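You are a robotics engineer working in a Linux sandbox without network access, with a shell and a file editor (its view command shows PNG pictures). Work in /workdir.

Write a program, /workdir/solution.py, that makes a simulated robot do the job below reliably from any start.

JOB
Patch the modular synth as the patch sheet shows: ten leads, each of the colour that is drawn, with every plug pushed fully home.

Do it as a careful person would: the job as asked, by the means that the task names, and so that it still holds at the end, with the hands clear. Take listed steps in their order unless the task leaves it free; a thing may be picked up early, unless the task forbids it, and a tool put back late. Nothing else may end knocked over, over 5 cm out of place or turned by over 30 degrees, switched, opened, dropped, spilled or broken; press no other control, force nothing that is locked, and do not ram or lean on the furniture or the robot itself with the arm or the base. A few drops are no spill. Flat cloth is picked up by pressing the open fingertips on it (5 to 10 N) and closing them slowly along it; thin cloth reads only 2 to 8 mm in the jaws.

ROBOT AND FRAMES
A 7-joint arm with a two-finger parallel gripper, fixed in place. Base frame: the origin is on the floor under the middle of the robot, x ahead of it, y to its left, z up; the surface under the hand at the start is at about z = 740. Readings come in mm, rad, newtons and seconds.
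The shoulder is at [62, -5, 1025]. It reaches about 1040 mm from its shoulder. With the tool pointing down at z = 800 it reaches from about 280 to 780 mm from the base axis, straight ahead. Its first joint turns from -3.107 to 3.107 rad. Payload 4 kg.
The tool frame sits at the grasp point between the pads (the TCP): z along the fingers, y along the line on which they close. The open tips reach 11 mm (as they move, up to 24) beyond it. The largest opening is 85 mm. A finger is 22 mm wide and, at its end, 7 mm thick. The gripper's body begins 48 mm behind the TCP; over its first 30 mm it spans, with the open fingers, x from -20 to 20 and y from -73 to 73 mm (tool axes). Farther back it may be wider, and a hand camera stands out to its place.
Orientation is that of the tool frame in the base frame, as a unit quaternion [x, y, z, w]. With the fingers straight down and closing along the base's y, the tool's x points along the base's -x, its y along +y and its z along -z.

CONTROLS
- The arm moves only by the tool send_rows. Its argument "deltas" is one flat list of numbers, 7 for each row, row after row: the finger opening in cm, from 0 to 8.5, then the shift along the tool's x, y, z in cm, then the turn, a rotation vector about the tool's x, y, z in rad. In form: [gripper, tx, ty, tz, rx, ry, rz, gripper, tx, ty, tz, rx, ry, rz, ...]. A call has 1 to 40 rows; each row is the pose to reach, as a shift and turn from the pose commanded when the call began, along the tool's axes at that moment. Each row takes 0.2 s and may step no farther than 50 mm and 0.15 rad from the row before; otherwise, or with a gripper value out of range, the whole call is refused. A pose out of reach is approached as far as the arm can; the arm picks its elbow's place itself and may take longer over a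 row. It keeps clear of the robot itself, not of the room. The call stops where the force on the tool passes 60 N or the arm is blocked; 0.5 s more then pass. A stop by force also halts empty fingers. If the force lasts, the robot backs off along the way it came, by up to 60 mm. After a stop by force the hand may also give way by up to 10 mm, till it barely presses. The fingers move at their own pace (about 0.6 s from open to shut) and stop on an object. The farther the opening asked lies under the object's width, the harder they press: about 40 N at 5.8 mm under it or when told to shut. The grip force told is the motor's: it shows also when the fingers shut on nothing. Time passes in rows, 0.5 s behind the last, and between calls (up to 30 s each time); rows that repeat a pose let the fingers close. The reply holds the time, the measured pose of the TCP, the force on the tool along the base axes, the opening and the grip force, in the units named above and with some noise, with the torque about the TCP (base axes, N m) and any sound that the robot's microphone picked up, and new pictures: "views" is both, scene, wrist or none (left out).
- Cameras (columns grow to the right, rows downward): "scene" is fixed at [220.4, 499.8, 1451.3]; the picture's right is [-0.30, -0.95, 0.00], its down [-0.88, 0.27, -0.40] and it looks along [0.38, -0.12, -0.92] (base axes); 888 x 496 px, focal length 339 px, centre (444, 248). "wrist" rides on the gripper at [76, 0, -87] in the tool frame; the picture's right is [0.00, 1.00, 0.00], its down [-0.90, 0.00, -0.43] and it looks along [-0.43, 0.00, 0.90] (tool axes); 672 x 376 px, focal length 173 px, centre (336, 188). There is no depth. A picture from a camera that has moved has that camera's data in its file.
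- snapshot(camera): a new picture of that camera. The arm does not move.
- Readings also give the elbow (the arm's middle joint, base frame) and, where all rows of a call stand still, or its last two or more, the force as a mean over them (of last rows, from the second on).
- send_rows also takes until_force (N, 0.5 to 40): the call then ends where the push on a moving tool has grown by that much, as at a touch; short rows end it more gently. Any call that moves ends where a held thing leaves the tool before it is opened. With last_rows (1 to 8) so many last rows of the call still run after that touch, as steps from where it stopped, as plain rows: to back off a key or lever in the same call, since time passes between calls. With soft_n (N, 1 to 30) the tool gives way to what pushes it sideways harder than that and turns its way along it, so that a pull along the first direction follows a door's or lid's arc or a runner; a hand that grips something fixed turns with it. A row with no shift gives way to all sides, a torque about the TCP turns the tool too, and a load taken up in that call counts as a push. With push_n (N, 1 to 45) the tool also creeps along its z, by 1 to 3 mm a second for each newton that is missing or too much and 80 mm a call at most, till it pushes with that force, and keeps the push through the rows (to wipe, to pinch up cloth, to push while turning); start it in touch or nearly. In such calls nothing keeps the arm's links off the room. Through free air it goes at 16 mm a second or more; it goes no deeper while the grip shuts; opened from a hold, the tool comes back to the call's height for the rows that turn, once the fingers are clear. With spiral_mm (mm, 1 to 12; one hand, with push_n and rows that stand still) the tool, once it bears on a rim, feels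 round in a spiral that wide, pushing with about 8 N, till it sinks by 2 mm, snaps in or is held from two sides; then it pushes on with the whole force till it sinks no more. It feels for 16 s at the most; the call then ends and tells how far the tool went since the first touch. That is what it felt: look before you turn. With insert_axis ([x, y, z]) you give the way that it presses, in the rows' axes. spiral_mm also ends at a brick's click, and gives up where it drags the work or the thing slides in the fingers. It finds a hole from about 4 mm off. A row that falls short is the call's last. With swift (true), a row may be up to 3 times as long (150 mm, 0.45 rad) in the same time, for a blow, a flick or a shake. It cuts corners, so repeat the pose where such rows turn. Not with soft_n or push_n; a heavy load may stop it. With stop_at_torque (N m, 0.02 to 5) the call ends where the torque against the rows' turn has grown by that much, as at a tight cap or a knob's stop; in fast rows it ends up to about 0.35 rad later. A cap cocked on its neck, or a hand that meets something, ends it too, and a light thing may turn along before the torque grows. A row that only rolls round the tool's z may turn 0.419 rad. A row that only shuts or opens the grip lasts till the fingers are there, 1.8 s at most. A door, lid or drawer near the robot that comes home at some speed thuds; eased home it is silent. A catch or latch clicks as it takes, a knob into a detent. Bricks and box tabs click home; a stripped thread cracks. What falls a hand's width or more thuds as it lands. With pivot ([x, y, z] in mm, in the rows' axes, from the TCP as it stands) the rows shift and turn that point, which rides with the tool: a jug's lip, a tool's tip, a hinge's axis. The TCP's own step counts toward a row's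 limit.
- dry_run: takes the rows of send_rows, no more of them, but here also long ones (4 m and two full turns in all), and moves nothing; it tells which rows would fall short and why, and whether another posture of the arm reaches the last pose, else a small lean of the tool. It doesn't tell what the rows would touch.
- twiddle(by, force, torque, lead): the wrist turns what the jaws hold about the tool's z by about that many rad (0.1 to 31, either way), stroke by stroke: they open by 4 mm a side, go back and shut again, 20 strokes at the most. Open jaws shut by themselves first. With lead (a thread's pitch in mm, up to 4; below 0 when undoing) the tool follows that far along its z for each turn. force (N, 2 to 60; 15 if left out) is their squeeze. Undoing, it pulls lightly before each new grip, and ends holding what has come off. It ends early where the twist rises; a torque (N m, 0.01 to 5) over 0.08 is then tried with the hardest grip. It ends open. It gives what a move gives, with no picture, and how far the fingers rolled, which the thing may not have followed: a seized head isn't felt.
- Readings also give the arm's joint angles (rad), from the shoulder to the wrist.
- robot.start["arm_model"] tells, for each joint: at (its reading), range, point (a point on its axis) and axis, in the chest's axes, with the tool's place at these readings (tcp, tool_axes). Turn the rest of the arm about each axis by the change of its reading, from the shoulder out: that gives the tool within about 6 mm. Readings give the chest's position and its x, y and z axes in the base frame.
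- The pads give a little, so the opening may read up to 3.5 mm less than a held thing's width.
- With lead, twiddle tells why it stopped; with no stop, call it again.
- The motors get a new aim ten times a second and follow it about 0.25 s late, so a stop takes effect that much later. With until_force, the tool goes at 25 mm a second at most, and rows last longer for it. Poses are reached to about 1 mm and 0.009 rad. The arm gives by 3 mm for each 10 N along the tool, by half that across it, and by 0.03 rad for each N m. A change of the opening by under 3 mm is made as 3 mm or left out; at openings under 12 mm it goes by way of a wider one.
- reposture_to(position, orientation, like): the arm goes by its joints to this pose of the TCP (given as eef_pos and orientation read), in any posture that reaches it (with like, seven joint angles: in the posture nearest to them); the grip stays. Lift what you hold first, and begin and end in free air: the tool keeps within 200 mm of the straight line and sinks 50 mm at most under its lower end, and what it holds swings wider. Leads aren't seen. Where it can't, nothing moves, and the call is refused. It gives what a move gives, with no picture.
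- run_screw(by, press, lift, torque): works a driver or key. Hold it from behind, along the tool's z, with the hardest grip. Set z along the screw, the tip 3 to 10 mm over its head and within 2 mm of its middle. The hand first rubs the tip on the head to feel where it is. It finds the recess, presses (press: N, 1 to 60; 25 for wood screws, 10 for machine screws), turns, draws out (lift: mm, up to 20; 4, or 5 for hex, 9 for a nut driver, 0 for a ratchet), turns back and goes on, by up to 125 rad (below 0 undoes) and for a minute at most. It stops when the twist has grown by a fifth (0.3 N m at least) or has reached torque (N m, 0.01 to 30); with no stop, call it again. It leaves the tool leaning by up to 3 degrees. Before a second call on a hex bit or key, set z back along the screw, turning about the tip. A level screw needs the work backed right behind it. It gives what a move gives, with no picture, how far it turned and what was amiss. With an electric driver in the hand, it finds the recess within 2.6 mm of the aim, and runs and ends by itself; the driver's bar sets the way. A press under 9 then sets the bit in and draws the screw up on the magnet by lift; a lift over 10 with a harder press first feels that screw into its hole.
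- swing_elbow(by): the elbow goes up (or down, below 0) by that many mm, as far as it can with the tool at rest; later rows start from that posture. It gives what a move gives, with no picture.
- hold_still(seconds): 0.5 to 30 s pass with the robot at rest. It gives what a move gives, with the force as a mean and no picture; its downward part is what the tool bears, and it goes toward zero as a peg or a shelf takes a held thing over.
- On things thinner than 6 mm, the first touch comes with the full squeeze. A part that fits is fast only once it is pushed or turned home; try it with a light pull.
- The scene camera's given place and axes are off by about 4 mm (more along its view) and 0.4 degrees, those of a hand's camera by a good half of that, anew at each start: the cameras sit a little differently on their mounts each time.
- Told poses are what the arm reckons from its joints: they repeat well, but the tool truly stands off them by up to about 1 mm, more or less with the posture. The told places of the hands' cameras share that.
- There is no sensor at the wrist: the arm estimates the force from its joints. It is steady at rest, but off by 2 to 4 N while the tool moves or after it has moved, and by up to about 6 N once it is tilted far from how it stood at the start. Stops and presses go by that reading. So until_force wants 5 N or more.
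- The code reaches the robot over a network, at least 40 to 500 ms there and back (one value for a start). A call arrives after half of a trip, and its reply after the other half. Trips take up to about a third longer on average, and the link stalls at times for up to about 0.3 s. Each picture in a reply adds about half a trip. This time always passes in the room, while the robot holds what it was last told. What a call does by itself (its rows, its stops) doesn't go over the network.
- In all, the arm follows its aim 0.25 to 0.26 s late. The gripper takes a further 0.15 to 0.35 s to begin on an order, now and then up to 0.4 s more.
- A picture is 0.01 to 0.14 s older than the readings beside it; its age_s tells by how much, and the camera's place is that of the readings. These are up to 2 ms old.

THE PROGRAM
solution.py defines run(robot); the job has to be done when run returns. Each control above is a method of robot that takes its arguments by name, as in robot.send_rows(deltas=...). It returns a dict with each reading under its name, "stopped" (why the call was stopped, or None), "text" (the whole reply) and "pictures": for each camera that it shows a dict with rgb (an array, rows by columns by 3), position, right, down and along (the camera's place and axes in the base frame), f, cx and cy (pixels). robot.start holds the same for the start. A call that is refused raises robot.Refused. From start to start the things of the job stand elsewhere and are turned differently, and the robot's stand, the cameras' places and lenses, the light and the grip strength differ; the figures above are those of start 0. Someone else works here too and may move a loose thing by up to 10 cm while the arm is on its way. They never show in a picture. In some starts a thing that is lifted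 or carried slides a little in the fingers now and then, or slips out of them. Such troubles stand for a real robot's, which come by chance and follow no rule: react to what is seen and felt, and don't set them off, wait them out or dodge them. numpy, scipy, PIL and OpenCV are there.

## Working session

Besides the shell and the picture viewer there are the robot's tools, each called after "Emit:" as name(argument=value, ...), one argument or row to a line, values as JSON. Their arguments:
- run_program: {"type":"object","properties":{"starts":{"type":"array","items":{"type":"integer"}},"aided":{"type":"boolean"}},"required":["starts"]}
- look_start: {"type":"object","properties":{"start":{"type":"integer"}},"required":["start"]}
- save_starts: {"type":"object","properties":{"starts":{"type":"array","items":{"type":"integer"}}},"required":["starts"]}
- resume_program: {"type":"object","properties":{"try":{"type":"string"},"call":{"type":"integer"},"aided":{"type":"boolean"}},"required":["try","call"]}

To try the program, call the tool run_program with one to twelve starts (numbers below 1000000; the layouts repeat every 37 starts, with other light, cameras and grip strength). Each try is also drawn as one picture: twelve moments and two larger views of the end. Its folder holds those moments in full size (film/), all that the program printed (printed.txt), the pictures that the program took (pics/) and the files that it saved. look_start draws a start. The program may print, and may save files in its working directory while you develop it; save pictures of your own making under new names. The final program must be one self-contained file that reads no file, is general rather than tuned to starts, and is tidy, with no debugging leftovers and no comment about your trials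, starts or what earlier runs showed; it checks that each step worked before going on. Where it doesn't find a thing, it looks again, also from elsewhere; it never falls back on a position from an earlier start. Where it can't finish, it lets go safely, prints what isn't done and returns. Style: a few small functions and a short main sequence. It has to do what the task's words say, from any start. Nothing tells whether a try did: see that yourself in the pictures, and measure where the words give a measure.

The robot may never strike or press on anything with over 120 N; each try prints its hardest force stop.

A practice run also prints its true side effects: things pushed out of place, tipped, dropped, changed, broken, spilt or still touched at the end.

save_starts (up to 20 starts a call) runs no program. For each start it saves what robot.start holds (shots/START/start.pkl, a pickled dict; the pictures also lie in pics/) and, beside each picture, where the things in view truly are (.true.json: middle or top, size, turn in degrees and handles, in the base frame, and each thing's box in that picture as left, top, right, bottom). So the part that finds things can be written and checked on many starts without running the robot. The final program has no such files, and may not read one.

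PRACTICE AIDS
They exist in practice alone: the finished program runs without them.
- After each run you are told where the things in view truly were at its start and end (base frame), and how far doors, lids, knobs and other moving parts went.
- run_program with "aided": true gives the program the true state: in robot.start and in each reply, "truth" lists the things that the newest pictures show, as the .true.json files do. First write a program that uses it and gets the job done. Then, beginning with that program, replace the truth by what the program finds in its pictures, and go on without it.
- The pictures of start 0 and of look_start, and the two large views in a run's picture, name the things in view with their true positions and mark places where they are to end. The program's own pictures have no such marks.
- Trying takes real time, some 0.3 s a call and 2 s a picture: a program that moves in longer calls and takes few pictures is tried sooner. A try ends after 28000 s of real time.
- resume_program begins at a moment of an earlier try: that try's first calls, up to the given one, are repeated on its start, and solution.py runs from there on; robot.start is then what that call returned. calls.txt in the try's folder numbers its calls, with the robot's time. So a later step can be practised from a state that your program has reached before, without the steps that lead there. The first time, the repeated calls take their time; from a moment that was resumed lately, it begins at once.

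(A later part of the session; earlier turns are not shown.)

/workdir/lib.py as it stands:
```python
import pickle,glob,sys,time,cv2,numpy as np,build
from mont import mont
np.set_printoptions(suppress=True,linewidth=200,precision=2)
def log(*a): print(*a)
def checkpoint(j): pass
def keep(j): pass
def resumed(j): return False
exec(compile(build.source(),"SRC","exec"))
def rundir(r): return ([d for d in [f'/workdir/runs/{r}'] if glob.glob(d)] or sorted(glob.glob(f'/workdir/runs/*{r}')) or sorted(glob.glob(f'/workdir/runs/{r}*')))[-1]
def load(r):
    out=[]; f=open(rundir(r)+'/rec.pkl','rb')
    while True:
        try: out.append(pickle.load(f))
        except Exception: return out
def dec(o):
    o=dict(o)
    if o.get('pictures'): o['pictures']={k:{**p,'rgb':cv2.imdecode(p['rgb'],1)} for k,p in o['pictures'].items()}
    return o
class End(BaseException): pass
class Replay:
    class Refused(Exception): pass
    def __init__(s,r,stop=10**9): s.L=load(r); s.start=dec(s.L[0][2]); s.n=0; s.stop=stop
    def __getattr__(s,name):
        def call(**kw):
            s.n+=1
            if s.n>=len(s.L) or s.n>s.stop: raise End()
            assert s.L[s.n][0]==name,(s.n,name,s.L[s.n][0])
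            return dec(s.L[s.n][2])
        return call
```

View /workdir/v/a.png

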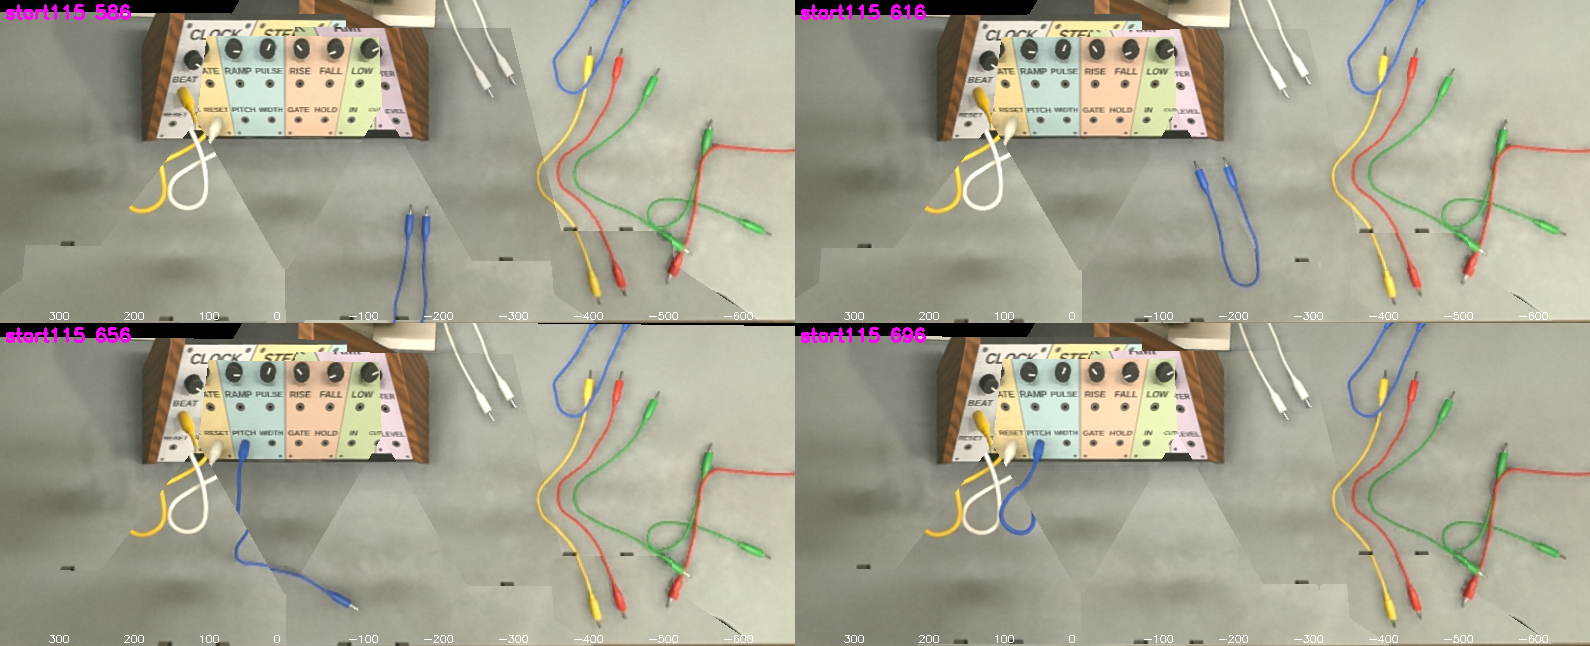

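```bash
cd /workdir; cat src/10_head.py src/70_moves.py
```

```text
"""Patch the modular synth: ten leads, each plug found by eye, picked up and pushed home.

Lengths are in mm and angles in rad. The work frame has its origin on the table under the middle
of the lower jack row, x towards the back, y to the left and z up. A hand pose is
(x, y, z, yaw, roll, tilt): at yaw 0 the hand camera is on the far side, and tilt swings the
fingertips towards the camera's side.
"""
import contextlib
import itertools

import cv2
import numpy as np
from scipy.optimize import least_squares
from scipy.spatial import KDTree
from scipy.spatial.transform import Rotation

deg = np.radians
UP = np.array([0.0, 0.0, 1.0])

# The synth: its panel slopes by 45 degrees and has two rows of twelve jacks.
TABLE_Z, JACK_Z, JACK_PITCH, ROW_PITCH = 740.0, 51.5, 30.0, 42.0
ACROSS = np.array([0.0, -1.0, 0.0])
SLOPE = np.array([1.0, 0.0, 1.0]) / np.sqrt(2)
NORMAL = np.array([-1.0, 0.0, 1.0]) / np.sqrt(2)
LOWER, UPPER = 0, 1
JACKS = [(row, column) for row in (LOWER, UPPER) for column in range(12)]
MODULE_TINTS = [(190, 194, 197), (226, 202, 135), (160, 195, 195), (226, 180, 150), (185, 205, 145), (200, 180, 200)]

# The patch sheet leans behind the synth. Its drawing has a row of knobs and, so far below, the two rows of jacks.
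SHEET_KNOBS, SHEET_SLOPE, DRAWN_PITCH, DRAWN_ROWS, PAPER_ROW = (255, 0, 289), np.array([0.5, 0.0, 0.866]), 32.8, (84, 38), 113
INKS = {"red": (190, 68, 65), "yellow": (205, 175, 50), "green": (62, 150, 85), "blue": (60, 98, 188), "white": (205, 205, 205)}
LEADS, PAPER, BARE_JACK = 10, (200, 200, 200), (62, 62, 62)

# A lead: its cord's length, and how far from a jack its other end can be carried, or lie without springing back.
LEAD_LENGTH, TAUT_SPAN, RESTING_SPAN = 306, 250, 215

# A plug, measured from the middle of its body: the pin's tip, the body's front and its profile.
TIP, HALF_BODY, PLUG_RADIUS = 26.5, 12.5, 5.5
PROFILE = [(10, 5.5), (5, 5.5), (0, 5.5), (-5, 5.5), (-10, 5.5), (-16, 3.8), (-20, 3.0), (-23, 2.2)]
LEAD_TINTS = {"red": (1.3, 0.58, 0.55), "yellow": (1.35, 1.12, 0.3), "green": (0.5, 1.05, 0.6), "blue": (0.46, 0.68, 1.27), "white": (1.4, 1.4, 1.4)}

# The hand as balls (x, y, z, radius) in the tool frame, its fingertips' corners, and its openings for a plug.
HAND_BALLS = np.array([(x, side * y, z, r) for side in (-1, 1) for x, y, z, r in [
    (-11, 14, 24, -2), (11, 14, 24, -2), (0, 6, 8, 11), (0, 9, -10, 13), (0, 26, -36, 20), (0, 42, -62, 27), (45, 22, -153, 30)]]
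    + [(83, 0, -101, 21), (-42, 0, -94, 24)] + [(0, 0, -z, 42 + z / 30) for z in range(100, 311, 42)], float)
FINGERTIPS = list(itertools.product((-11, 11), (0,), (24,)))
NARROW, OPEN, WIDE = 16.0, 22.0, 28.0
UPPER_ARM, FOREARM, WRIST = 421.0, 314.5, 310.0

# How far the hand leans back over a plug's cord as it takes it, in degrees; the least that clears the panel.
SLANTS, LEAST_SLANT = (48, 42, 36, 24, 12, 0, -12, -24), 34

# Where the hand looks from: places (x, y) at a height that clears all cords, and poses (x, y, z, yaw, tilt) in degrees.
LOOKOUTS, HIGH = [(-90, 250), (-190, 120), (-120, 0), (-190, -120), (-110, -260), (-70, -420)], 215
SPARE_LOOKOUTS = [(-110, 185), (-130, 60), (-130, -60), (-110, -190), (-100, -340)]
PANEL_LOOKOUTS = [(-80, -60, 160, 80, 5), (-40, -120, 160, 40, 30), (-10, 0, 150, 0, 30),
                  (-90, 0, 170, 0, 10), (-40, 120, 160, -40, 30), (-80, 60, 160, -80, 5)]
SHEET_LOOKOUTS = [[(98, 70, 305), (98, 0, 305), (98, -70, 305)], [(80, 40, 290), (80, -40, 290), (110, 0, 320)]]

# Lanes (y) for waiting leads, turns (roll, tilt) that free a caught hand, and the urge of each try at a jack (see grasps).
LANES = (-560, -520, -480, -440, -400, -360, -320)
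WRIGGLES = [(0, -15), (-30, 10), (30, 10), (0, 35), (0, 0)]
URGES = (5, 12, 24, 4, 24, 40, 4, 24, 40, 8, 24, 40, 4, 24, 8, 40)


# ---------------------------------------------------------------- handling a plug

def travel(arm, pose, **options):
    """Goes to a pose by a way that is clear; None if there is none."""
    path = first_in_reach(arm, routes(arm, pose))
    return path and (arm.go(*path, **options) or path)


def look_from(arm, poses):
    """The views from those of the poses that the arm can get to; it gives up only where a cord may have caught it."""
    views = []
    for pose in poses:
        try:
            views.append(travel(arm, pose, look=True))
        except Trouble:
            if arm.cords.n > 1:
                raise
    return [view for view in views if view]


def straighten(arm):
    """Undoes a swung-out elbow or a wound-up arm, which would cramp the next moves."""
    arm.opening = OPEN
    arm.raise_elbow(60)
    if (abs(arm.q[4]) > 2 or abs(arm.q[2]) > 1.2 or arm.q[5] < 0) and travel(arm, arm.rest):
        arm.unwind()


def first_sight(arm):
    """The work frame, roughly, from both cameras; the hand is swung about if they do not show the synth."""
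    for turn in (0.4, -0.8, 0.4, 0.0):
        work = spot_synth([View(arm.robot.snapshot(camera=camera)["pictures"][camera]) for camera in ("scene", "wrist")])
        if work is not None:
            return work
        with contextlib.suppress(Trouble):
            arm.go(pose_of(upright(0, 0, 0, turn) @ matrix(arm.pose), arm.pose[3]))
    raise Trouble("the synth is not seen")


def locate_synth(arm):
    """Sets the work frame, the camera's mount and the table's colour."""
    for _ in range(3):
        arm.work, arm.yaw, arm.opening = first_sight(arm), arm.q[6], OPEN
        arm.unwind()
        views = look_from(arm, [pose_deg(*pose) for pose in PANEL_LOOKOUTS])
        frames = len(views) > 3 and fit_synth(views, JACKS, arm.work @ align_jacks(views, JACKS), arm.mount, 1.0)
        if frames:
            arm.work, arm.mount = frames
            table, view = np.mgrid[-200:-40:5, -200:200:5, 0:1].reshape(3, -1).T, views[len(views) // 2].settle(*frames)
            arm.grey = np.median(view.sample(view.rgb, table), 0)
            return
    raise Trouble("the jacks were not found")


def read_patch(arm):
    """Looks at the patch sheet, notes where it stands and returns the leads that it shows."""
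    for places in SHEET_LOOKOUTS:
        views = look_from(arm, [pose_deg(*place, 0, 34) for place in places])
        if views:
            arm.sheet = find_sheet(views)
            patch = read_sheet(views, arm.sheet)
            if patch:
                return patch
    raise Trouble("the patch sheet could not be read")


def check_hold(arm, colour):
    """Looks at the held plug and notes how it really sits in the fingers. Tells whether it is seen."""
    view, hand, aside = arm.go(look=True), arm.hand, np.array([0, 1, 0])
    middle, axis = arm.held[0] * (1, 0, 1), unit(arm.held[1] * (1, 0, 1))

    def moved(x):
        return middle + x[..., :1] * axis + x[..., 1:2] * aside, unit(axis + x[..., 2:] * aside)

    def score(x):
        middles, axes = moved(x)
        return likeness(view, colour, apply(hand, middles), axes @ hand[:3, :3].T) - 10 * x[:, 2] ** 2 - 0.0003 * x[:, 0] ** 2

    x, fit = climb(score, np.outer(np.arange(-22, 15), (1, 0, 0)), np.array([1.5, 0.8, 0.03]))
    log("held", x, round(fit, 2), arm.width)  #DEV
    if fit > 0.35:
        arm.held = moved(x)
    return fit > 0.35


def fit_for_jack(arm):
    """Whether the plug is held by its body and at a slant, with its front standing out of the fingers."""
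    middle, axis = arm.held
    return arm.width >= 10 and axis[0] > 0 and axis[2] > np.sin(deg(LEAST_SLANT)) and middle[2] < 30 and ((11, 0, 24) - middle) @ axis < HALF_BODY + 1


def close_on(arm, plug):
    """Shuts the fingers on a plug and notes its middle and axis in the tool frame."""
    arm.grip(0)
    if arm.reply["stopped"] or not 1.2 < arm.width < 12.2:
        raise Trouble(f"the fingers closed to {arm.width} mm, not on one plug")
    to_tool = np.linalg.inv(arm.hand)
    arm.held = apply(to_tool, plug[:3]) * (1, 0, 1), unit(to_tool[:3, :3] @ heading(*plug[3:5]) * (1, 0, 1))


def lower_to(arm, pose):
    """Comes down gently, and tells how far above the pose something under the hand has ended it."""
    arm.rows(between([arm.pose, pose], 2.5), until_force=6)
    log("lowered", bool(arm.reply["stopped"]), (arm.hand - matrix(pose))[:3, 3], arm.force)  #DEV
    return arm.hand[2, 3] - pose[2]


def look_closely(arm, colour, plug, path):
    """Goes along the path to just over a plug and finds it again in views from above and both sides."""
    def harmless(pose):
        return (is_free(arm, pose) and cramp(arm, pose) < cramp(arm, path[-1]) + 3
                and brushing(arm, pose) < brushing(arm, path[-1]) + 4 and arm.reaches([pose]))

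    views = [arm.go(*path, opening=OPEN, look=True)]
    for side in (1, -1):
        poses = (orbit(path[-1], plug, side * angle) for angle in (0.4, 0.22))
        views += [arm.go(pose, look=True) for pose in itertools.islice(filter(harmless, poses), 1)]
    arm.go(path[-1])
    if not plug[5]:
        return refit_stretch(views, colour, plug), views
    found = find_plugs(views, colour, plug, 30) + [fit_plug(views, colour, plug[:3], views[0].place[:3, 3])]
    found = [other for other in found if other[5] > min(0.42, 0.9 * plug[5])]
    log("close", plug, len(views), *found)  #DEV
    if not found:
        raise Trouble("the plug is not where it was")
    plug = min(found, key=lambda other: np.linalg.norm(other[:3] - plug[:3]))
    if plug[2] < resting_height(plug[4]) + 9 - 2 * len(views):
        plug[4] *= min(abs(plug[4]) / 0.2, 1) * (len(views) > 1)
        plug[2] = resting_height(plug[4])
    return plug, views


def take(arm, plug, views, urge, tether):
    """Takes a plug that has been seen from close by, and leaves by the way that the hand came."""
    (_, opening), path = plan_grasp(arm, [plug], views, urge, tether)
    log("grasp", np.degrees([wrap(path[-1][3] - plug[3]), path[-1][5] + plug[4]]), round(brushing(arm, path[-3:])), round(10 * crowding(views, path[-1], opening)), "SLIDE" * int(path[-3][2] < path[-2][2] + 1))  #DEV
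    arm.go(*path[:-1], opening=opening)
    try:
        if lower_to(arm, path[-1]) > 5:
            raise Trouble("something is under the fingers")
        close_on(arm, plug)
    except Trouble:
        arm.grip(opening)
        raise
    finally:
        arm.go(path[-2], path[-3])


def pick(arm, colour, plugs, views, urge=0, tether=None):
    """Takes the handiest of the plugs and returns it; a place where that fails is shunned afterwards."""
    (plug, _), path = plan_grasp(arm, plugs, views, min(urge, 8) if tether is not None else urge)
    try:
        plug, views = look_closely(arm, colour, plug, path[:-2])
        take(arm, plug, views, urge, tether)
    except Trouble:
        arm.shunned.append(plug[:3])
        raise
    return plug


def peel(arm):
    """Lifts the held lead off those that lie under it, so that it will not plough through them."""
    for x, y in ((-110, 0), (-150, 0), (-170, 80)):
        path = first_in_reach(arm, rank(arm, [[np.r_[x, arm.pose[1] + y, 280, arm.pose[3:] * (1, 1, tilt)]] for tilt in (1, 0.6, 0.2)]))
        log("peel", path)  #DEV
        if path:
            return arm.go(*path)


def put_down(arm, path):
    """Lays the held plug on the table at the end of the path and backs off."""
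    arm.go(*path[:-1], step=35)
    lower_to(arm, path[-1])
    arm.grip(OPEN)
    arm.held = None
    arm.go(shifted(arm.pose, 14 * UP), shifted(arm.pose, 28 * UP - 30 * matrix(arm.pose)[:3, 2]))


def ferry(arm, lanes):
    """Lays the held lead out along the first of the lanes that it can be carried to, and returns that."""
    for lane in lanes:
        path = plan_ferry(arm, arm.held, lane)
        if path:
            log("lane", lane)  #DEV
            put_down(arm, path)
            return lane
    raise Trouble("no way to a lane")


def tip_offset(arm, grip, jack):
    """Where the held plug's tip is from the jack, along the grip's axes."""
    return grip_axes(grip) @ (apply(arm.hand, grip[1]) - jack_at(jack))


def feel_for_jack(arm, grip, jack):
    """Pokes straight at the panel, in a widening pattern, till the pin sinks in. Returns the aim."""
    pattern = [(1.45 * i, 1.7 * (j + i % 2 / 2) - 0.4) for i in range(-3, 4) for j in range(-5, 6)]
    blocked, touches = 0, []
    for aside in sorted(pattern, key=lambda p: np.hypot(1.4 * p[0], p[1] + 0.41))[:31]:
        drawn = shifted(arm.pose, max(tip_offset(arm, grip, jack)[2] + 3, 5 * bool(blocked), 0) * NORMAL)
        if arm.rows(between([arm.pose, drawn, seat(grip, jack, 4, aside)], 8.0), until_force=9):
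            arm.recentre(1.2)
            arm.rows([seat(grip, jack, out, aside) for out in np.arange(2.6, -8.3, -1.2)], until_force=9)
        depth = tip_offset(arm, grip, jack)[2]
        log("poke", np.round(aside, 1), tip_offset(arm, grip, jack), round(arm.force @ NORMAL, 1), arm.reply["stopped"] is not None, arm.width)  #DEV
        sunk = not arm.reply["stopped"] or touches and depth > touches[-1] + 2.5
        if arm.heard("snap") or sunk and depth > 3.3 and arm.width >= 9:
            return aside
        blocked += depth < -3
        touches += [depth] * int(depth >= -3)
        if arm.width < 9 or blocked > 3 or len(touches) > 3 and min(touches[-3:]) > touches[0] + 1.6:
            raise Trouble("the plug slipped or is held up")
    raise Trouble("the pin did not find the jack")


def push(arm, grip, jack, aside, force):
    """Pushes the plug in, unless it has snapped home already, eases off and opens the fingers a little."""
    before = tip_offset(arm, grip, jack)
    if not arm.heard("snap"):
        arm.rows([seat(grip, jack, -depth, aside) for depth in np.arange(before[2] + 1.5, 17 + 0.45 * force, 1.2)], until_force=force)
    log("push", tip_offset(arm, grip, jack), round(arm.force @ NORMAL, 1), arm.reply.get("heard"), arm.width)  #DEV
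    across, up, depth = tip_offset(arm, grip, jack)
    if not arm.heard("snap") and (depth < 5 or np.hypot(across - before[0], up - before[1]) > 3.3):
        raise Trouble("the pin is not in the jack")
    arm.rows([seat(grip, jack, -depth, (across, up))])
    arm.grip(17)
    arm.recentre(1.2)


def push_home(arm, grip, jack, aside):
    """Pushes the plug till it snaps home, with a fresh grip whenever it sticks."""
    for force in (18, 22, 28, 32, 32):
        push(arm, grip, jack, aside, force)
        if arm.heard("snap"):
            return
        grip, aside = (grip[0], grip[1] * (1, 0, 1)), (0, 0)
        arm.rows([seat(grip, jack, -9)])
        arm.grip(0)
        if arm.width < 9:
            break
    raise Trouble("the plug did not snap in")


def draw_off(arm):
    """Takes the open fingers off a plug in its jack, and warily up out of the cords' reach."""
    clear, arm.held, arm.wary = clear_of(arm.pose), None, True
    arm.go(clear, pose_deg(clear[0] - 20, clear[1], HIGH + 45, 0, 15))
    arm.wary = False


def pull_out(arm, jack, seated):
    """Takes a plug again at the pose in which it was let go, and draws it out of its jack."""
    arm.wary = True
    if not travel(arm, clear_of(seated), opening=17):
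        raise Trouble("no way to the plug")
    arm.go(seated)
    close_on(arm, np.r_[jack_at(jack, HALF_BODY), 0, np.pi / 4])
    arm.rows(between([seated, shifted(seated, 22 * NORMAL)], 1.5), until_force=25)
    log("pulled", arm.pose - seated, arm.force, arm.reply["stopped"])  #DEV
    if not arm.heard("pop"):
        arm.rows(between([arm.pose, seated], 1.5), until_force=25)
        arm.grip(17)
        draw_off(arm)
        raise Trouble("the plug does not come out")
    arm.wary = False


def wriggle(arm, roll, tilt):
    """Gives slack to a cord that has caught the empty hand, narrows and turns the hand, and draws it back."""
    slack = np.r_[arm.pose[:3] - 20 * UP, 0.7 * arm.pose[3] - 0.4, deg(roll), deg(tilt)]
    with contextlib.suppress(Trouble):
        if is_free(arm, slack):
            arm.go(slack, opening=10)
        arm.go(shifted(arm.pose, 30 * UP - 60 * matrix(arm.pose)[:3, 2]))
```

```bash
cd /workdir; cat src/55_cords.py src/60_plan.py
```

```text
def strands(view, colour):
    """The thin lines of a colour in the view, and where the fingers do not hide them."""
    if (colour, "thin") not in view.paints:
        thin = cv2.GaussianBlur(cv2.morphologyEx(paint(view, colour), cv2.MORPH_TOPHAT, np.ones((19, 19))), (0, 0), 1.0)
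        free = view.past_fingers(np.dstack(np.indices(thin.shape)[::-1]))
        view.paints[colour, "thin"] = np.dstack([np.sqrt(np.clip(thin, 0, 0.7)), free]).astype(np.float32)
    return view.paints[colour, "thin"]


def trace_cord(views, colour, start, length):
    """Points along the cord that begins with two given ones: the smooth line that the views best agree on."""
    rng = np.random.default_rng(0)
    paths, scores = start[None], np.zeros(1)
    for _ in range(length // 6):
        parents = rng.integers(len(paths), size=3000)
        before = unit(paths[parents, -1] - paths[parents, -2])
        after = unit(before + 0.22 * rng.normal(size=before.shape))
        points = paths[parents, -1] + 6 * after
        seen, free = np.moveaxis([view.sample(strands(view, colour), points) for view in views], -1, 0)
        weights = free / [np.linalg.norm(points - view.place[:3, 3], axis=1) for view in views]
        agreement = ((weights * seen).sum(0) / (weights.sum(0) + 0.002)) ** 2
        gains = scores[parents] + agreement - 0.5 * (1 - (before * after).sum(1)) - (points[:, 2] < 0)
        order = np.argsort(-gains)
        distinct = np.unique(np.round(points[order] / 1.5) @ (1, 1e3, 1e6), return_index=True)[1]
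        best = order[np.sort(distinct)[:200]]
        paths, scores = np.concatenate([paths[parents[best]], points[best, None]], 1), gains[best]
    return paths[0]


def cord_of(views, colour, plug, length):
    return trace_cord(views, colour, plug[:3] - np.outer((14, 20), heading(*plug[3:5])), length)


def plug_of(views, colour, cord, plugs):
    """Of the loose plugs, the one on the cord that leaves a jack (as a list), and none that is joined to another of them."""
    gaps = {}
    for k, plug in enumerate(plugs):
        if np.linalg.norm(plug[:3] - cord[1]) < LEAD_LENGTH + 15:
            back = obstacles(cord_of(views, colour, plug, LEAD_LENGTH)[-15:])
            gap = min(np.linalg.norm(plug[:3] - cord[-1]), back.query(cord[1])[0])
            if gap < 30 or all(back.query(other[:3])[0] > 25 for other in plugs if other is not plug):
                gaps[k] = gap
    return [plugs[min(gaps, key=gaps.get)]] if gaps else []


def emptiness(views, jack, colour):
    """Above zero if the views show the jack's hole rather than a plug of this colour in it; one at most."""
    body = jack_at(jack, np.arange(4, 21, 4))
    witnesses = [view for view in views if view.shows(body[2], 10)]
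    signs = [len(jack_marks(view, [jack], 1.5)) - view.sample(paint(view, colour), body).mean() for view in witnesses]
    return np.mean(signs or [0])


def stretches(cord):
    """Fairly level places on the last part of a cord, in the form of plugs that fit by zero."""
    ways = unit(cord[2:] - cord[:-2])
    places = np.column_stack([cord[1:-1], np.arctan2(ways[:, 1], ways[:, 0]), -np.arcsin(ways[:, 2]), np.zeros(len(ways))])
    return [place for place in places[-20:-7:2] if abs(place[4]) < deg(50)]


def refit_stretch(views, colour, stretch):
    """A stretch of cord, corrected by closer views."""
    def score(places):
        points = places[:, None, :3] + heading(*places[:, 3:].T)[:, None] * np.arange(-12, 13, 4)[:, None]
        seen = np.mean([view.sample(strands(view, colour), points)[..., 0] for view in views], (0, 2))
        return seen - 0.0005 * ((places - stretch[:5]) ** 2).sum(1)

    place, fit = climb(score, stretch[None, :5], np.array([4, 4, 4, 0.15, 0.15]))
    log("stretch", stretch, place, round(fit, 2))  #DEV
    if fit < 0.3:
        raise Trouble("the cord is not where it was")
    return np.r_[place, 0]


# ---------------------------------------------------------------- planning

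def room_gap(arm, points):
    """How far points are from the table, the synth with its knobs, the sheet and the walls."""
    x, y, z = np.moveaxis(points, -1, 0)
    up, out = (points - JACK_Z * UP) @ SLOPE, (points - JACK_Z * UP) @ NORMAL
    knobs = np.linalg.norm(np.maximum([out - 16, np.abs(up - 76) - 9, np.abs(y) - 175], 0), axis=0)
    back, left = ((points - (*arm.sheet[:2], 0)) @ heading(arm.sheet[2] + turn) for turn in (0, np.pi / 2))
    sheet = np.max([0.5 * (z - SHEET_KNOBS[2]) - 0.866 * back - 8, -135 - back, np.abs(left) - 218, z - 370], 0)
    return np.min([z, synth_gap(points), knobs, sheet, 375 - y, 320 - x], 0)


def cramp(arm, poses):
    """How near the poses bring the arm to folding up, to its full stretch or to a straight wrist, where it swings about."""
    frames = matrix(np.atleast_2d(poses))
    span = frames[:, :3, 3] - WRIST * frames[:, :3, 2] - arm.shoulder
    reach, left = np.linalg.norm(span, axis=1, keepdims=True), unit(np.cross(UP, span))
    along = (UPPER_ARM ** 2 - FOREARM ** 2 + reach ** 2) / (2 * reach)
    forearm = unit(span - along * unit(span) - np.sqrt(np.maximum(UPPER_ARM ** 2 - along ** 2, 0)) * np.cross(unit(span), left))
    back, aside = ((frames[:, :3, 2] * way).sum(1) for way in (np.cross(left, forearm), left))
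    return max(370 - reach.min(), 0) ** 2 / 550 + max(reach.max() - 715, 0) / 2 + max(0.5 - np.hypot(np.maximum(back, 0), aside).min(), 0) ** 2 / 0.005


def is_free(arm, poses):
    """Whether at all these poses the hand is clear of the room and the plugs in jacks, and the arm not too cramped."""
    balls, radii = carried(poses, HAND_BALLS[:, :3]), HAND_BALLS[:, 3]
    return (np.all(room_gap(arm, balls) > radii) and cramp(arm, poses) < 9
            and np.all(arm.plugs.query(balls, distance_upper_bound=70)[0] > radii + PLUG_RADIUS))


def brushing(arm, poses):
    """How deep the hand would reach into cords in the air; the fingers, which can hook them, count most."""
    return (np.maximum(10 - arm.cord_gaps(poses), 0) * np.where(HAND_BALLS[:, 2] > -40, 1, 0.12)).sum()


def strains(arm, paths):
    """For each path, how awkward the postures along it would be; infinite where the arm fails or meets the room."""
    paths = [[arm.pose, *between([arm.pose, *path], 45.0, 0.16)] for path in paths]
    q, to_work, total = np.tile(arm.q, (len(paths), 1)), np.linalg.inv(arm.work), 0
    for step in range(max(map(len, paths))):
        q, joints, miss = arm.joints.towards(q, arm.work @ matrix(np.array([path[min(step, len(path) - 1)] for path in paths])))
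        shoulder, elbow, wrist = apply(to_work, joints[:, [1, 3, 5]]).transpose(1, 0, 2)
        strain = 3 * np.maximum(elbow_aside(shoulder, elbow, wrist) - 70, 0) + 400 * np.maximum(np.abs(q[:, [4, 6]]) - (1.7, 2.8), 0).sum(1)
        clear = room_gap(arm, np.linspace(elbow, wrist, 4)).min(0) > 60
        total = total + np.where((miss < 10) & (clear | (step < 2)), strain, np.inf) / 30
    return total + strain


def rank(arm, paths, tether=None):
    """(cost, path) for the few best of the paths that are clear, by length, cords brushed and postures.

    A tether is (x, y, z, length): where the held lead's other end is fixed, and how far the hand may go from there.
    """
    priced, here = {}, arm.pose
    for path in paths:
        poses = np.array([here, *between([here, *path], 20.0, 0.2)])
        slack = tether is None or np.linalg.norm(poses[:, :3] - tether[:3], axis=1).max() < max(tether[3] + 10, np.linalg.norm(here[:3] - tether[:3]) + 5)
        if slack and is_free(arm, poses[min(2, len(poses) - 1):]):
            length = np.linalg.norm(np.diff(poses, axis=0) * (1, 1, 1, 100, 100, 100), axis=1).sum()
            priced[round(length + 8 * brushing(arm, poses) + 300 * cramp(arm, poses))] = path
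    costs = [cost for cost in sorted(priced) if cost < min(priced) + 500][:40]
    totals = costs + strains(arm, [priced[cost] for cost in costs]) if costs else []
    return [(totals[k], priced[costs[k]]) for k in np.argsort(totals)[:3] if totals[k] < np.inf]


def routes(arm, *ends, heights=(70, 130, 170, HIGH, 260), fronts=(np.inf, -175), tether=None):
    """The best ways out to one of the fronts (x), up, across and down to the ends."""
    def gate(pose, top, style, front):
        turn = np.r_[pose[3], pose[4:] * style] if style is not None else np.r_[arm.bearing(pose), 0, abs(pose[5])]
        x = min(pose[0], front)
        return [np.r_[x, pose[1:3], turn]] * int(x < pose[0]) + [np.r_[x, pose[1], max(top, pose[2] - 40), turn]]

    choices = itertools.product(heights, (1, 0.5, 0, None), fronts, fronts)
    ways = [gate(arm.pose, top, style, out) + gate(ends[0], top, style, back)[::-1] for top, style, out, back in choices]
    ways += [[]] * (np.inf in fronts)
    return rank(arm, [way + list(ends) for way in ways], tether) if is_free(arm, ends) else []


def first_in_reach(arm, ranked):
    return next((path for _, path in ranked if arm.reaches(path)), None)


def best_option(arm, options, **limits):
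    """Of options (cost, thing, ends), the thing and the way to its ends that are cheapest together, or None."""
    best, bounds = (np.inf, None), [cost + cramp(arm, ends) + 1 for cost, _, ends in options]
    for k in np.argsort(bounds)[:40]:
        cost, thing, ends = options[k]
        if bounds[k] < best[0]:
            ranked = [(total, path) for total, path in routes(arm, *ends, **limits)[:2] if cost + total / 300 < best[0]]
            path = first_in_reach(arm, ranked)
            best = (cost + ranked[0][0] / 300, (thing, path)) if path else best
    return best[1]


def turned_round(plug):
    return np.r_[plug[:3], plug[3] + np.pi, -plug[4], plug[5:]]


def clutter(views, points, unseen=1.0):
    """How surely leads lie at each of the points, from 0 to 1; far more on the synth."""
    seen = np.min([np.where(view.past_fingers(view.pixels(points)), np.max([view.sample(paint(view, colour), points) for colour in LEAD_TINTS], 0), np.inf)
                   for view in views], 0)
    return np.where(seen < np.inf, np.clip(seen * 2.5 - 0.5, 0, 1), unseen) + 9 * (synth_gap(points) < 1)


def grasp_pose(plug, yaw, tilt, back=0.0):
    """The hand pose that takes a plug by the back half of its body, or so much farther back, as deep as the table allows."""
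    pose = np.array([0, 0, 0, yaw, 0, tilt])
    turn, lean = matrix(pose)[:3, :3], np.clip((tilt + plug[4]) / deg(35), 0, 1)
    depth = 18 + abs(back) / 8 if plug[5] else 12
    pose = shifted(pose, plug[:3] - (6.5 * lean + back) * heading(*plug[3:5]) - turn @ (-5 * lean, 0, depth))
    return shifted(pose, max(0.5 - apply(matrix(pose), FINGERTIPS)[:, 2].min(), 0) * UP)


def hover(grasp):
    """The pose from which a grasp is looked at and entered."""
    return shifted(grasp, 14 * UP - 55 * matrix(grasp)[:3, 2])


def orbit(pose, plug, angle):
    """The pose swung round the level line through a plug."""
    turn = Rotation.from_rotvec(angle * heading(pose[3])).as_matrix()
    return pose_of(rigid(turn, plug[:3] - turn @ plug[:3]) @ matrix(pose), pose[3])


def crowding(views, grasp, opening):
    """How much of other things lies where the fingers would come down or close."""
    grid = np.mgrid[-12:11:3, 8.5:opening / 2 + 7.6:1.5, 0:1].reshape(3, -1).T
    x, y, z = apply(matrix(grasp), (-4, 0, 20))
    return clutter(views, apply(upright(x, y, max(z, 6), grasp[3]), np.vstack([grid, grid * (1, -1, 1)]))).sum() / 12


def crossed(views, plug):
    """How surely another cord crosses a stretch of cord, or the cord just behind a plug."""
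    places = plug[:3] + np.outer(np.arange(-15, 16, 5) - 29 * bool(plug[5]), heading(plug[3]))
    lines = np.multiply.outer(np.r_[-34:-13:4, 14:35:4], heading(plug[3] + deg(np.r_[-60:-19:4, 20:61:4])))
    seen = np.minimum(clutter(views, places[:, None, None] + lines, 0.4), 1)
    return np.minimum(seen[:, :6].mean(1), seen[:, 6:].mean(1)).max()


def holds(views, plug):
    """(skew in degrees, distance behind the plug's body, extra cost) for the ways to hold a plug or a stretch of cord.

    A crossing of cords costs most, since the fingers jam on it.
    """
    on_cord = [(skew, 27 * bool(plug[5]), (3 if plug[5] else 6) + 30 * max(crossed(views, plug) - 0.4, 0)) for skew in range(-40, 41, 20)]
    on_body = [(skew, 0, 0) for skew in range(-30, 31, 10)] + [(skew, -7, 8) for skew in range(-30, 31, 15)]
    return on_cord + on_body * bool(plug[5])


def way_in(arm, grasp, tether):
    """How much a grasp's entry brushes cords, and the entry: from above, or under them from the plug's tip if a tether allows."""
    raised = shifted(grasp, 14 * UP)
    above, front = ([start, raised, grasp] for start in (hover(grasp), shifted(raised, 75 * heading(grasp[3]))))
    entries = [(brushing(arm, between([above[0], *above], 20.0)), above)]
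    if tether is not None and entries[0][0] > 16 and np.linalg.norm(front[0][:3] - tether[:3]) < tether[3] and is_free(arm, front):
        entries.append((8 + brushing(arm, between([front[0], *front], 20.0)) / 3, front))
    return min(entries, key=lambda entry: entry[0])


def grasps(arm, plug, views, urge, tether):
    """(cost, (plug, opening), way in) for the grasps on a plug or a stretch of cord that are clear.

    The urge is how much is given for a grasp that will do for a jack: slanted and on the plug's body.
    """
    bearing, failures = arm.bearing(plug), sum(np.linalg.norm(place - plug[:3]) < 20 for place in arm.shunned)
    straight = tether is not None and unit(plug[:2] - tether[:2]) @ heading(plug[3])[:2] > 0.92
    for backwards, slant, (skew, tail, extra) in itertools.product((False, True), SLANTS, holds(views, plug)):
        taken, thin = turned_round(plug) if backwards else plug, tail > 0 or not plug[5]
        yaw = bearing + wrap(taken[3] + deg(skew) - bearing)
        grasp = grasp_pose(taken, yaw, deg(slant) - taken[4] * (not backwards), -tail if backwards else tail)
        if abs(yaw - bearing) < deg(150) and is_free(arm, [hover(grasp), grasp]):
            fits = urge and slant >= LEAST_SLANT and not (backwards or extra)
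            cost = (48 - slant) / 12 if fits else urge + abs(slant - 12) / 24 + backwards + extra
            crowd, opening = min((crowding(views, grasp, opening) + 0.15 * (opening != OPEN), opening)
                                 for opening in (NARROW, OPEN, WIDE) if opening > (10 if thin else 15) + 0.4 * abs(skew))
            brush, way = way_in(arm, grasp, tether if fits and straight else None)
            cost += (skew / (20 if thin else 10)) ** 2 + crowd * (3 + 2 * crowd) * (1 + failures) + brush / 4 + failures * (2 + failures)
            yield cost, (plug, opening), way


def plan_grasp(arm, plugs, views, urge, tether=None):
    """The best grasp within reach on one of the plugs: (plug, opening), and the way down.

    Plugs on the left come first, and those that point away from the robot, whose leads will trail in front.
    """
    if not plugs:
        raise Trouble("no plug is seen")
    merits = np.array([plug[1] / 25 + 2 * np.cos(plug[3]) for plug in plugs])
    real = np.array([plug[5] > 0 for plug in plugs])
    handicaps = real * (merits.max(where=real, initial=-99) - merits)
    plan = best_option(arm, [(cost + handicap + (handicap / 4) ** 3, *rest) for plug, handicap in zip(plugs, handicaps)
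                             for cost, *rest in grasps(arm, plug, views, urge, tether)])
    if not plan:
        raise Trouble("no way to take the lead")
    return plan


def tip_of(held):
    return held[0] + TIP * held[1]


def lined_up(held, twist):
    """A grip: the hand's rotation that points the held plug into the panel, twisted about it, and its tip in the tool frame."""
    turn = matrix(np.array([0, 0, 0, 0, 0, np.arctan2(held[1][2], held[1][0]) - np.pi / 4]))[:3, :3]
    return Rotation.from_rotvec(twist * NORMAL).as_matrix() @ turn, tip_of(held)


def grip_axes(grip):
    """For a lined-up plug: the way that the fingers close, the way up the panel across that, and the way in."""
    sideways = grip[0][:, 1]
    return np.array([sideways, np.cross(NORMAL, sideways), -NORMAL])


def seat(grip, jack, out, aside=(0.0, 0.0)):
    """The hand pose that holds a lined-up plug over a jack, its tip this far out."""
    turn, tip = grip
    return pose_of(rigid(turn, jack_at(jack) + (*aside, -out) @ grip_axes(grip) - turn @ tip))


def clear_of(seated):
    """The pose at which the open fingers are off a plug that they held in its jack."""
    return shifted(seated, 16 * NORMAL - 24 * matrix(seated)[:3, 2])


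def lay_pose(arm, held, spot, raised=0.0):
    """The hand pose that lays the held plug at the spot (x, y, z, yaw, pitch), flat or with its tip raised by an angle."""
    middle, axis = held
    yaw = arm.bearing(spot) + wrap(spot[3] + np.pi * (axis[0] < 0) - arm.bearing(spot))
    pose = np.array([0, 0, 0, yaw, 0, np.arctan(axis[2] / axis[0]) + raised])
    pose = shifted(pose, spot[:3] + 20 * raised * UP - apply(matrix(pose), middle))
    return shifted(pose, max(0.5 - apply(matrix(pose), FINGERTIPS)[:, 2].min(), 0) * UP)


def retaking(arm, spot, turns):
    """How awkward it would be to take a plug for a jack at this spot, after one of these turns; infinite if it cannot be done."""
    poses = [pose for turn in turns for grasp in [grasp_pose(np.r_[spot, 1], spot[3] + turn, deg(48))] for pose in (grasp, hover(grasp))]
    return 1.5 * cramp(arm, poses) + brushing(arm, poses) / 8 if is_free(arm, poses) else np.inf


def plan_laying(arm, views, tether, twins=()):
    """The way to a free spot at which the held plug can be laid down and then taken at a slant, even if its cord turns it back.

    The twins are the directions in which other plugs lie close by; it is not laid over them.
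    """
    here, (ahead, left, _), options = apply(arm.hand, arm.held[0]), arm.hand[:3, :3] @ arm.held[1], []
    footprint = np.mgrid[-24:25:4, -16:17:4, 0:1].reshape(3, -1).T
    for x, y, yaw in itertools.product(range(-190, -60, 20), here[1] + np.arange(-200, 141, 20), deg(np.arange(-120, 106, 15))):
        spot = np.array([x, y, PLUG_RADIUS, yaw, 0])
        laid = lay_pose(arm, arm.held, spot)
        ends = [shifted(laid, 14 * UP), laid, hover(laid)]
        cost = np.linalg.norm(spot[:2] - here[:2]) / 80 + abs(laid[3] - arm.pose[3])
        cost += sum(max((spot[:2] - here[:2]) @ twin, 0) for twin in twins) / 12
        if tether is not None:
            away = spot[:3] - tether[:3]
            span = np.linalg.norm(away)
            cost += abs(wrap(yaw - np.arctan2(away[1], away[0]))) + abs(min(tether[3], RESTING_SPAN) - span) / 20 + 99 * (span > tether[3])
        if cost < 12 and abs(laid[3] - arm.bearing(spot)) < deg(135) and is_free(arm, ends):
            cost += retaking(arm, spot, (0, np.clip(0.35 * wrap(np.arctan2(left, ahead) - yaw), -0.5, 0.5))) + brushing(arm, ends) / 4
            options.append((cost + 8 * clutter(views, apply(upright(x, y, 3, yaw), footprint)).mean(), spot, ends))
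    plan = best_option(arm, options, heights=(50, 90, 130, 180), tether=tether)
    if not plan:
        raise Trouble("no place to lay the plug down")
    return plan[1][:-1]


def plan_ferry(arm, held, lane):
    """The way that lifts a lead clear of the table and lays it out along a lane, or None."""
    def aloft(x, y, reach):
        place = np.array([x, y, 365.0])
        tilt = np.arcsin(np.clip((np.linalg.norm((place - arm.shoulder)[:2]) - reach) / WRIST, 0, 0.8))
        return np.r_[place, arm.bearing(place), 0, tilt]

    backwards = held[1][0] < 0
    for far, raised, turn in itertools.product((80, 50, 20, -10), (0, 0.3, 0.6), (0.8, 0.6, -0.8)):
        spot = np.array([far - 260 * backwards, lane, PLUG_RADIUS, np.pi * backwards, 0])
        spot[3] += arm.bearing(spot) + turn
        laid, paths = lay_pose(arm, held, spot, raised), []
        if backwards or retaking(arm, spot, (-0.15, 0.15)) < 6:
            for reach in (370, 440, 510):
                across = [aloft(x, y, reach) for x, y in zip((-130, -130, -130, -165), np.linspace(arm.pose[1], lane, 4))]
                way = across[:4 - backwards] + [aloft(far, lane, reach)] * int(backwards) + [shifted(laid, 20 * UP), laid, hover(laid)]
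                paths += [way, [np.r_[arm.pose[:2], 280, arm.pose[3:]], *way]]
        path = first_in_reach(arm, rank(arm, paths))
        if path:
            return path[:-1]


def plan_carry(arm, held, jack, tether):
    """How to line the plug up, and the way to just over a jack: low to the lower row, from above to the upper row.

    A lead whose other end is loose goes well in front of the synth, so that this end comes to lie in the open.
    One that has to cross its own cord does so high over its first plug, where the cord cannot wind round the fingers.
    """
    crosses = tether is not None and tether[1] < jack_at(jack)[1]
    crossing, options = [pose_deg(-40, tether[1] - 45, 210, -25, 28)] if crosses else [], []
    for twist in (0, 15, -15, 30, -30, 45, -45, 60):
        grip = lined_up(held, deg(twist))
        over = seat(grip, jack, 45 if jack[0] == LOWER else 25)
        for k, lead_in in enumerate([(-50, -35, 10), (-25, -10, 5)] if jack[0] == LOWER else [(-10, 0, 55), (-25, 0, 40), (-30, 0, 15)]):
            ends = [*crossing, shifted(over, lead_in), over, seat(grip, jack, 6), seat(grip, jack, -12)]
            options += [(abs(twist) / 10 + k + brushing(arm, ends[-1]) / 4, grip, ends)] * bool(is_free(arm, ends))
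    trailing = tether is None and arm.pose[1] < jack_at(jack)[1] - 150
    for fronts in [(-175,), (-145,)] * int(trailing) + [(np.inf, -175)]:
        plan = best_option(arm, options, heights=(80, 110, 150, 185), fronts=fronts, tether=tether)
        if plan:
            return plan[0][0], plan[1][:-2]
    raise Trouble("no way to the jack")
```

```bash
cd /workdir; cat rp.py sub.py; cat cordlib.py | head -40; cat stops.py; nproc
```

```text
from cordlib import *
import re,lib
class Fake:
    class Refused(Exception): pass
    def __init__(s,st): s.start=st
    def dry_run(s,deltas): return {}
def at(run,state):
    """arm and job at a STEP; dry runs always pass"""
    L=load(run); st=pickle.load(open(f'runs/{run}/state_{state}.pkl','rb')); arm=Arm(Fake({**st[0],**L[0][2]}))
    arm.__dict__.update(st[1]); k=max(i for i in range(state+1) if L[i][0]!='dry_run'); arm.read(L[k][2])
    arm.wary=False; job=Job(arm,PATCH); job.__dict__.update(st[2]); job.filled=set(job.filled)
    cs=[i for i in range(state+1) if L[i][2].get('pictures')][-6:]
    job.views=[v for v in views_of(run,cs,f'runs/{run}/state_{state}.pkl') if v.place[2,3]>270]
    m=re.search(rf'\[{state} .*STEP (\w+) \((\d), (\d+)\)',open(f'runs/{run}/dbg.txt').read())
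    return arm,job,m[1],(int(m[2]),int(m[3]))
def replay(run,state):
    """the same, on a robot that repeats the recorded replies"""
    arm,job,c,j=at(run,state); L=load(run)
    class R(Fake):
        n=state
        def __getattr__(s,name):
            def call(**kw):
                R.n+=1
                while L[R.n][0]=='dry_run': R.n+=1
                assert L[R.n][0]==name,(R.n,name,L[R.n][0]); return dec(L[R.n][2])
            return call
    arm.robot=R(None); return arm,job,c,j
def why(arm,poses):
    balls, radii = carried(poses, HAND_BALLS[:, :3]), HAND_BALLS[:, 3]
    g=room_gap(arm,balls)-radii; p=arm.plugs.query(balls, distance_upper_bound=70)[0]-radii-PLUG_RADIUS
    return f'room {g.min():.1f} {HAND_BALLS[g.min(0).argmin()]} plugs {p.min():.1f} {HAND_BALLS[p.min(0).argmin()]} cramp {cramp(arm,poses):.1f} brush {brushing(arm,poses):.0f}'
def pretend(arm,plug,path):
    """moves the model arm along the path and lets it hold the plug"""
    q=arm.q[None]
    for p in between([arm.pose,*path,path[-3]]): q=arm.joints.towards(q,arm.work@matrix(p[None]))[0]
    to=np.linalg.inv(matrix(path[-1])); ax=unit((to[:3,:3]@heading(*plug[3:5]))*(1,0,1)); arm.held=(apply(to,plug[:3])*(1,0,1),ax)
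    arm.q=q[0]; arm.aim=arm.told=arm.work@matrix(path[-3]); arm.yaw=path[-3][3]
def D(p): return np.r_[p[:3],np.degrees(p[3:])].round()
def think(run,state,urge):
    arm,job,col,jack=at(run,state); mate=job.mates[jack]; t=time.time()
    c=job.other_end(mate) if mate in job.filled else job.loose(col)
    try:
        (plug,op),path=plan_grasp(arm,c,job.views,urge,np.r_[jack_at(mate,30),250] if mate in job.filled else None)
        print(run,state,col,jack,'urge',urge,'plug',plug,op,'grasp',D(path[-1]),'from',D(path[-3])[:3],why(arm,path[-3:]),round(time.time()-t))
        pretend(arm,plug,path); tether=np.r_[jack_at(mate,30),250 if plug[5] else 180] if mate in job.filled else None; t=time.time()
        if arm.held[1][0]>0 and arm.held[1][2]>0.55 and plug[5] and arm.held[0][2]<30:
            grip,path=plan_carry(arm,arm.held,jack,tether); print('   carry',*[D(p) for p in path],why(arm,between([arm.pose,*path])),round(time.time()-t))
        else: print('   lay',D(plan_laying(arm,job.views,tether)[-1]),round(time.time()-t))
    except Trouble as e: print(run,state,'TROUBLE',e)
def sub(f,a,b,cnt=1):
    import glob
    f=glob.glob(f'/workdir/src/{f}*')[0]
    s=open(f).read(); assert a in s,(f,a); open(f,'w').write(s.replace(a,b,cnt))
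def cut(f,a,b,new):
    import glob
    f=glob.glob(f'/workdir/src/{f}*')[0]
    s=open(f).read(); i=s.index(a); j=s.index(b,i) if b else len(s); open(f,'w').write(s[:i]+new+s[j:])
from lib import *
import lib
def views_of(run,calls,state):
    st=pickle.load(open(state,'rb'))[1]; L=load(run); out=[]
    for c in calls:
        v=View(dec(L[c][2])['pictures']['wrist']).settle(st['work'],st['mount']); v.grey=st['grey']; out.append(v)
    return out
BGR=dict(red=(0,0,230),yellow=(0,190,230),green=(0,160,0),blue=(230,80,0),white=(255,255,255))
def plot(cords,extra=(),s=1.0):
    top=np.full((int(380*s),int(700*s),3),110,np.uint8); side=np.full((int(380*s),int(260*s),3),110,np.uint8)
    T=lambda p:(int((350-p[1])*s),int((80-p[0])*s)); S=lambda p:(int((10+p[2])*s),int((80-p[0])*s))
    for x in range(-300,80,50): cv2.line(top,T((x,350,0)),T((x,-350,0)),(125,)*3); cv2.line(side,S((x,0,0)),S((x,0,250)),(125,)*3); cv2.putText(top,str(x),T((x,350,0)),0,.35,(0,0,0))
    for y in range(-300,350,100): cv2.line(top,T((80,y,0)),T((-300,y,0)),(125,)*3); cv2.putText(top,str(y),T((-295,y,0)),0,.35,(0,0,0))
    for z in range(0,250,50): cv2.line(side,S((80,0,z)),S((-300,0,z)),(125,)*3); cv2.putText(side,str(z),S((-295,0,z)),0,.35,(0,0,0))
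    for j in JACKS: cv2.circle(top,T(jack_at(j)),2,(0,0,0)); cv2.circle(side,S(jack_at(j)),2,(0,0,0))
    for c,P in cords.items():
        for p in P: cv2.circle(top,T(p),1,BGR[c],-1); cv2.circle(side,S(p),1,BGR[c],-1)
    for p in extra: cv2.circle(top,T(p),3,(255,0,255)); cv2.circle(side,S(p),3,(255,0,255))
    return np.hstack([top,np.zeros((top.shape[0],4,3),np.uint8),side])
from rp import *
import re,glob,os
from multiprocessing import Pool
def one(run):
    out=[]
    try: L=load(run)
    except Exception as e: return [f'{run} ERR {e}']
    for i,(n,kw,o) in enumerate(L):
        s=o.get('stopped')
        if s and 'as much as was asked' not in s:
            d=np.reshape(kw.get('deltas',[0]*7),(-1,7))
            out.append(f"{run} {i} {n} rows {len(d)} open {d[0,0]} move {np.abs(d[:,1:]).max():.1f} {kw.get('until_force')} {o.get('heard')} {str(s)[:90]}")
    return out
if __name__=='__main__':
    runs=[os.path.basename(os.path.dirname(p)) for p in sorted(glob.glob('runs/*/rec.pkl'))]
    for o in Pool(4).imap(one,runs):
        for l in o: print(l)
2
```

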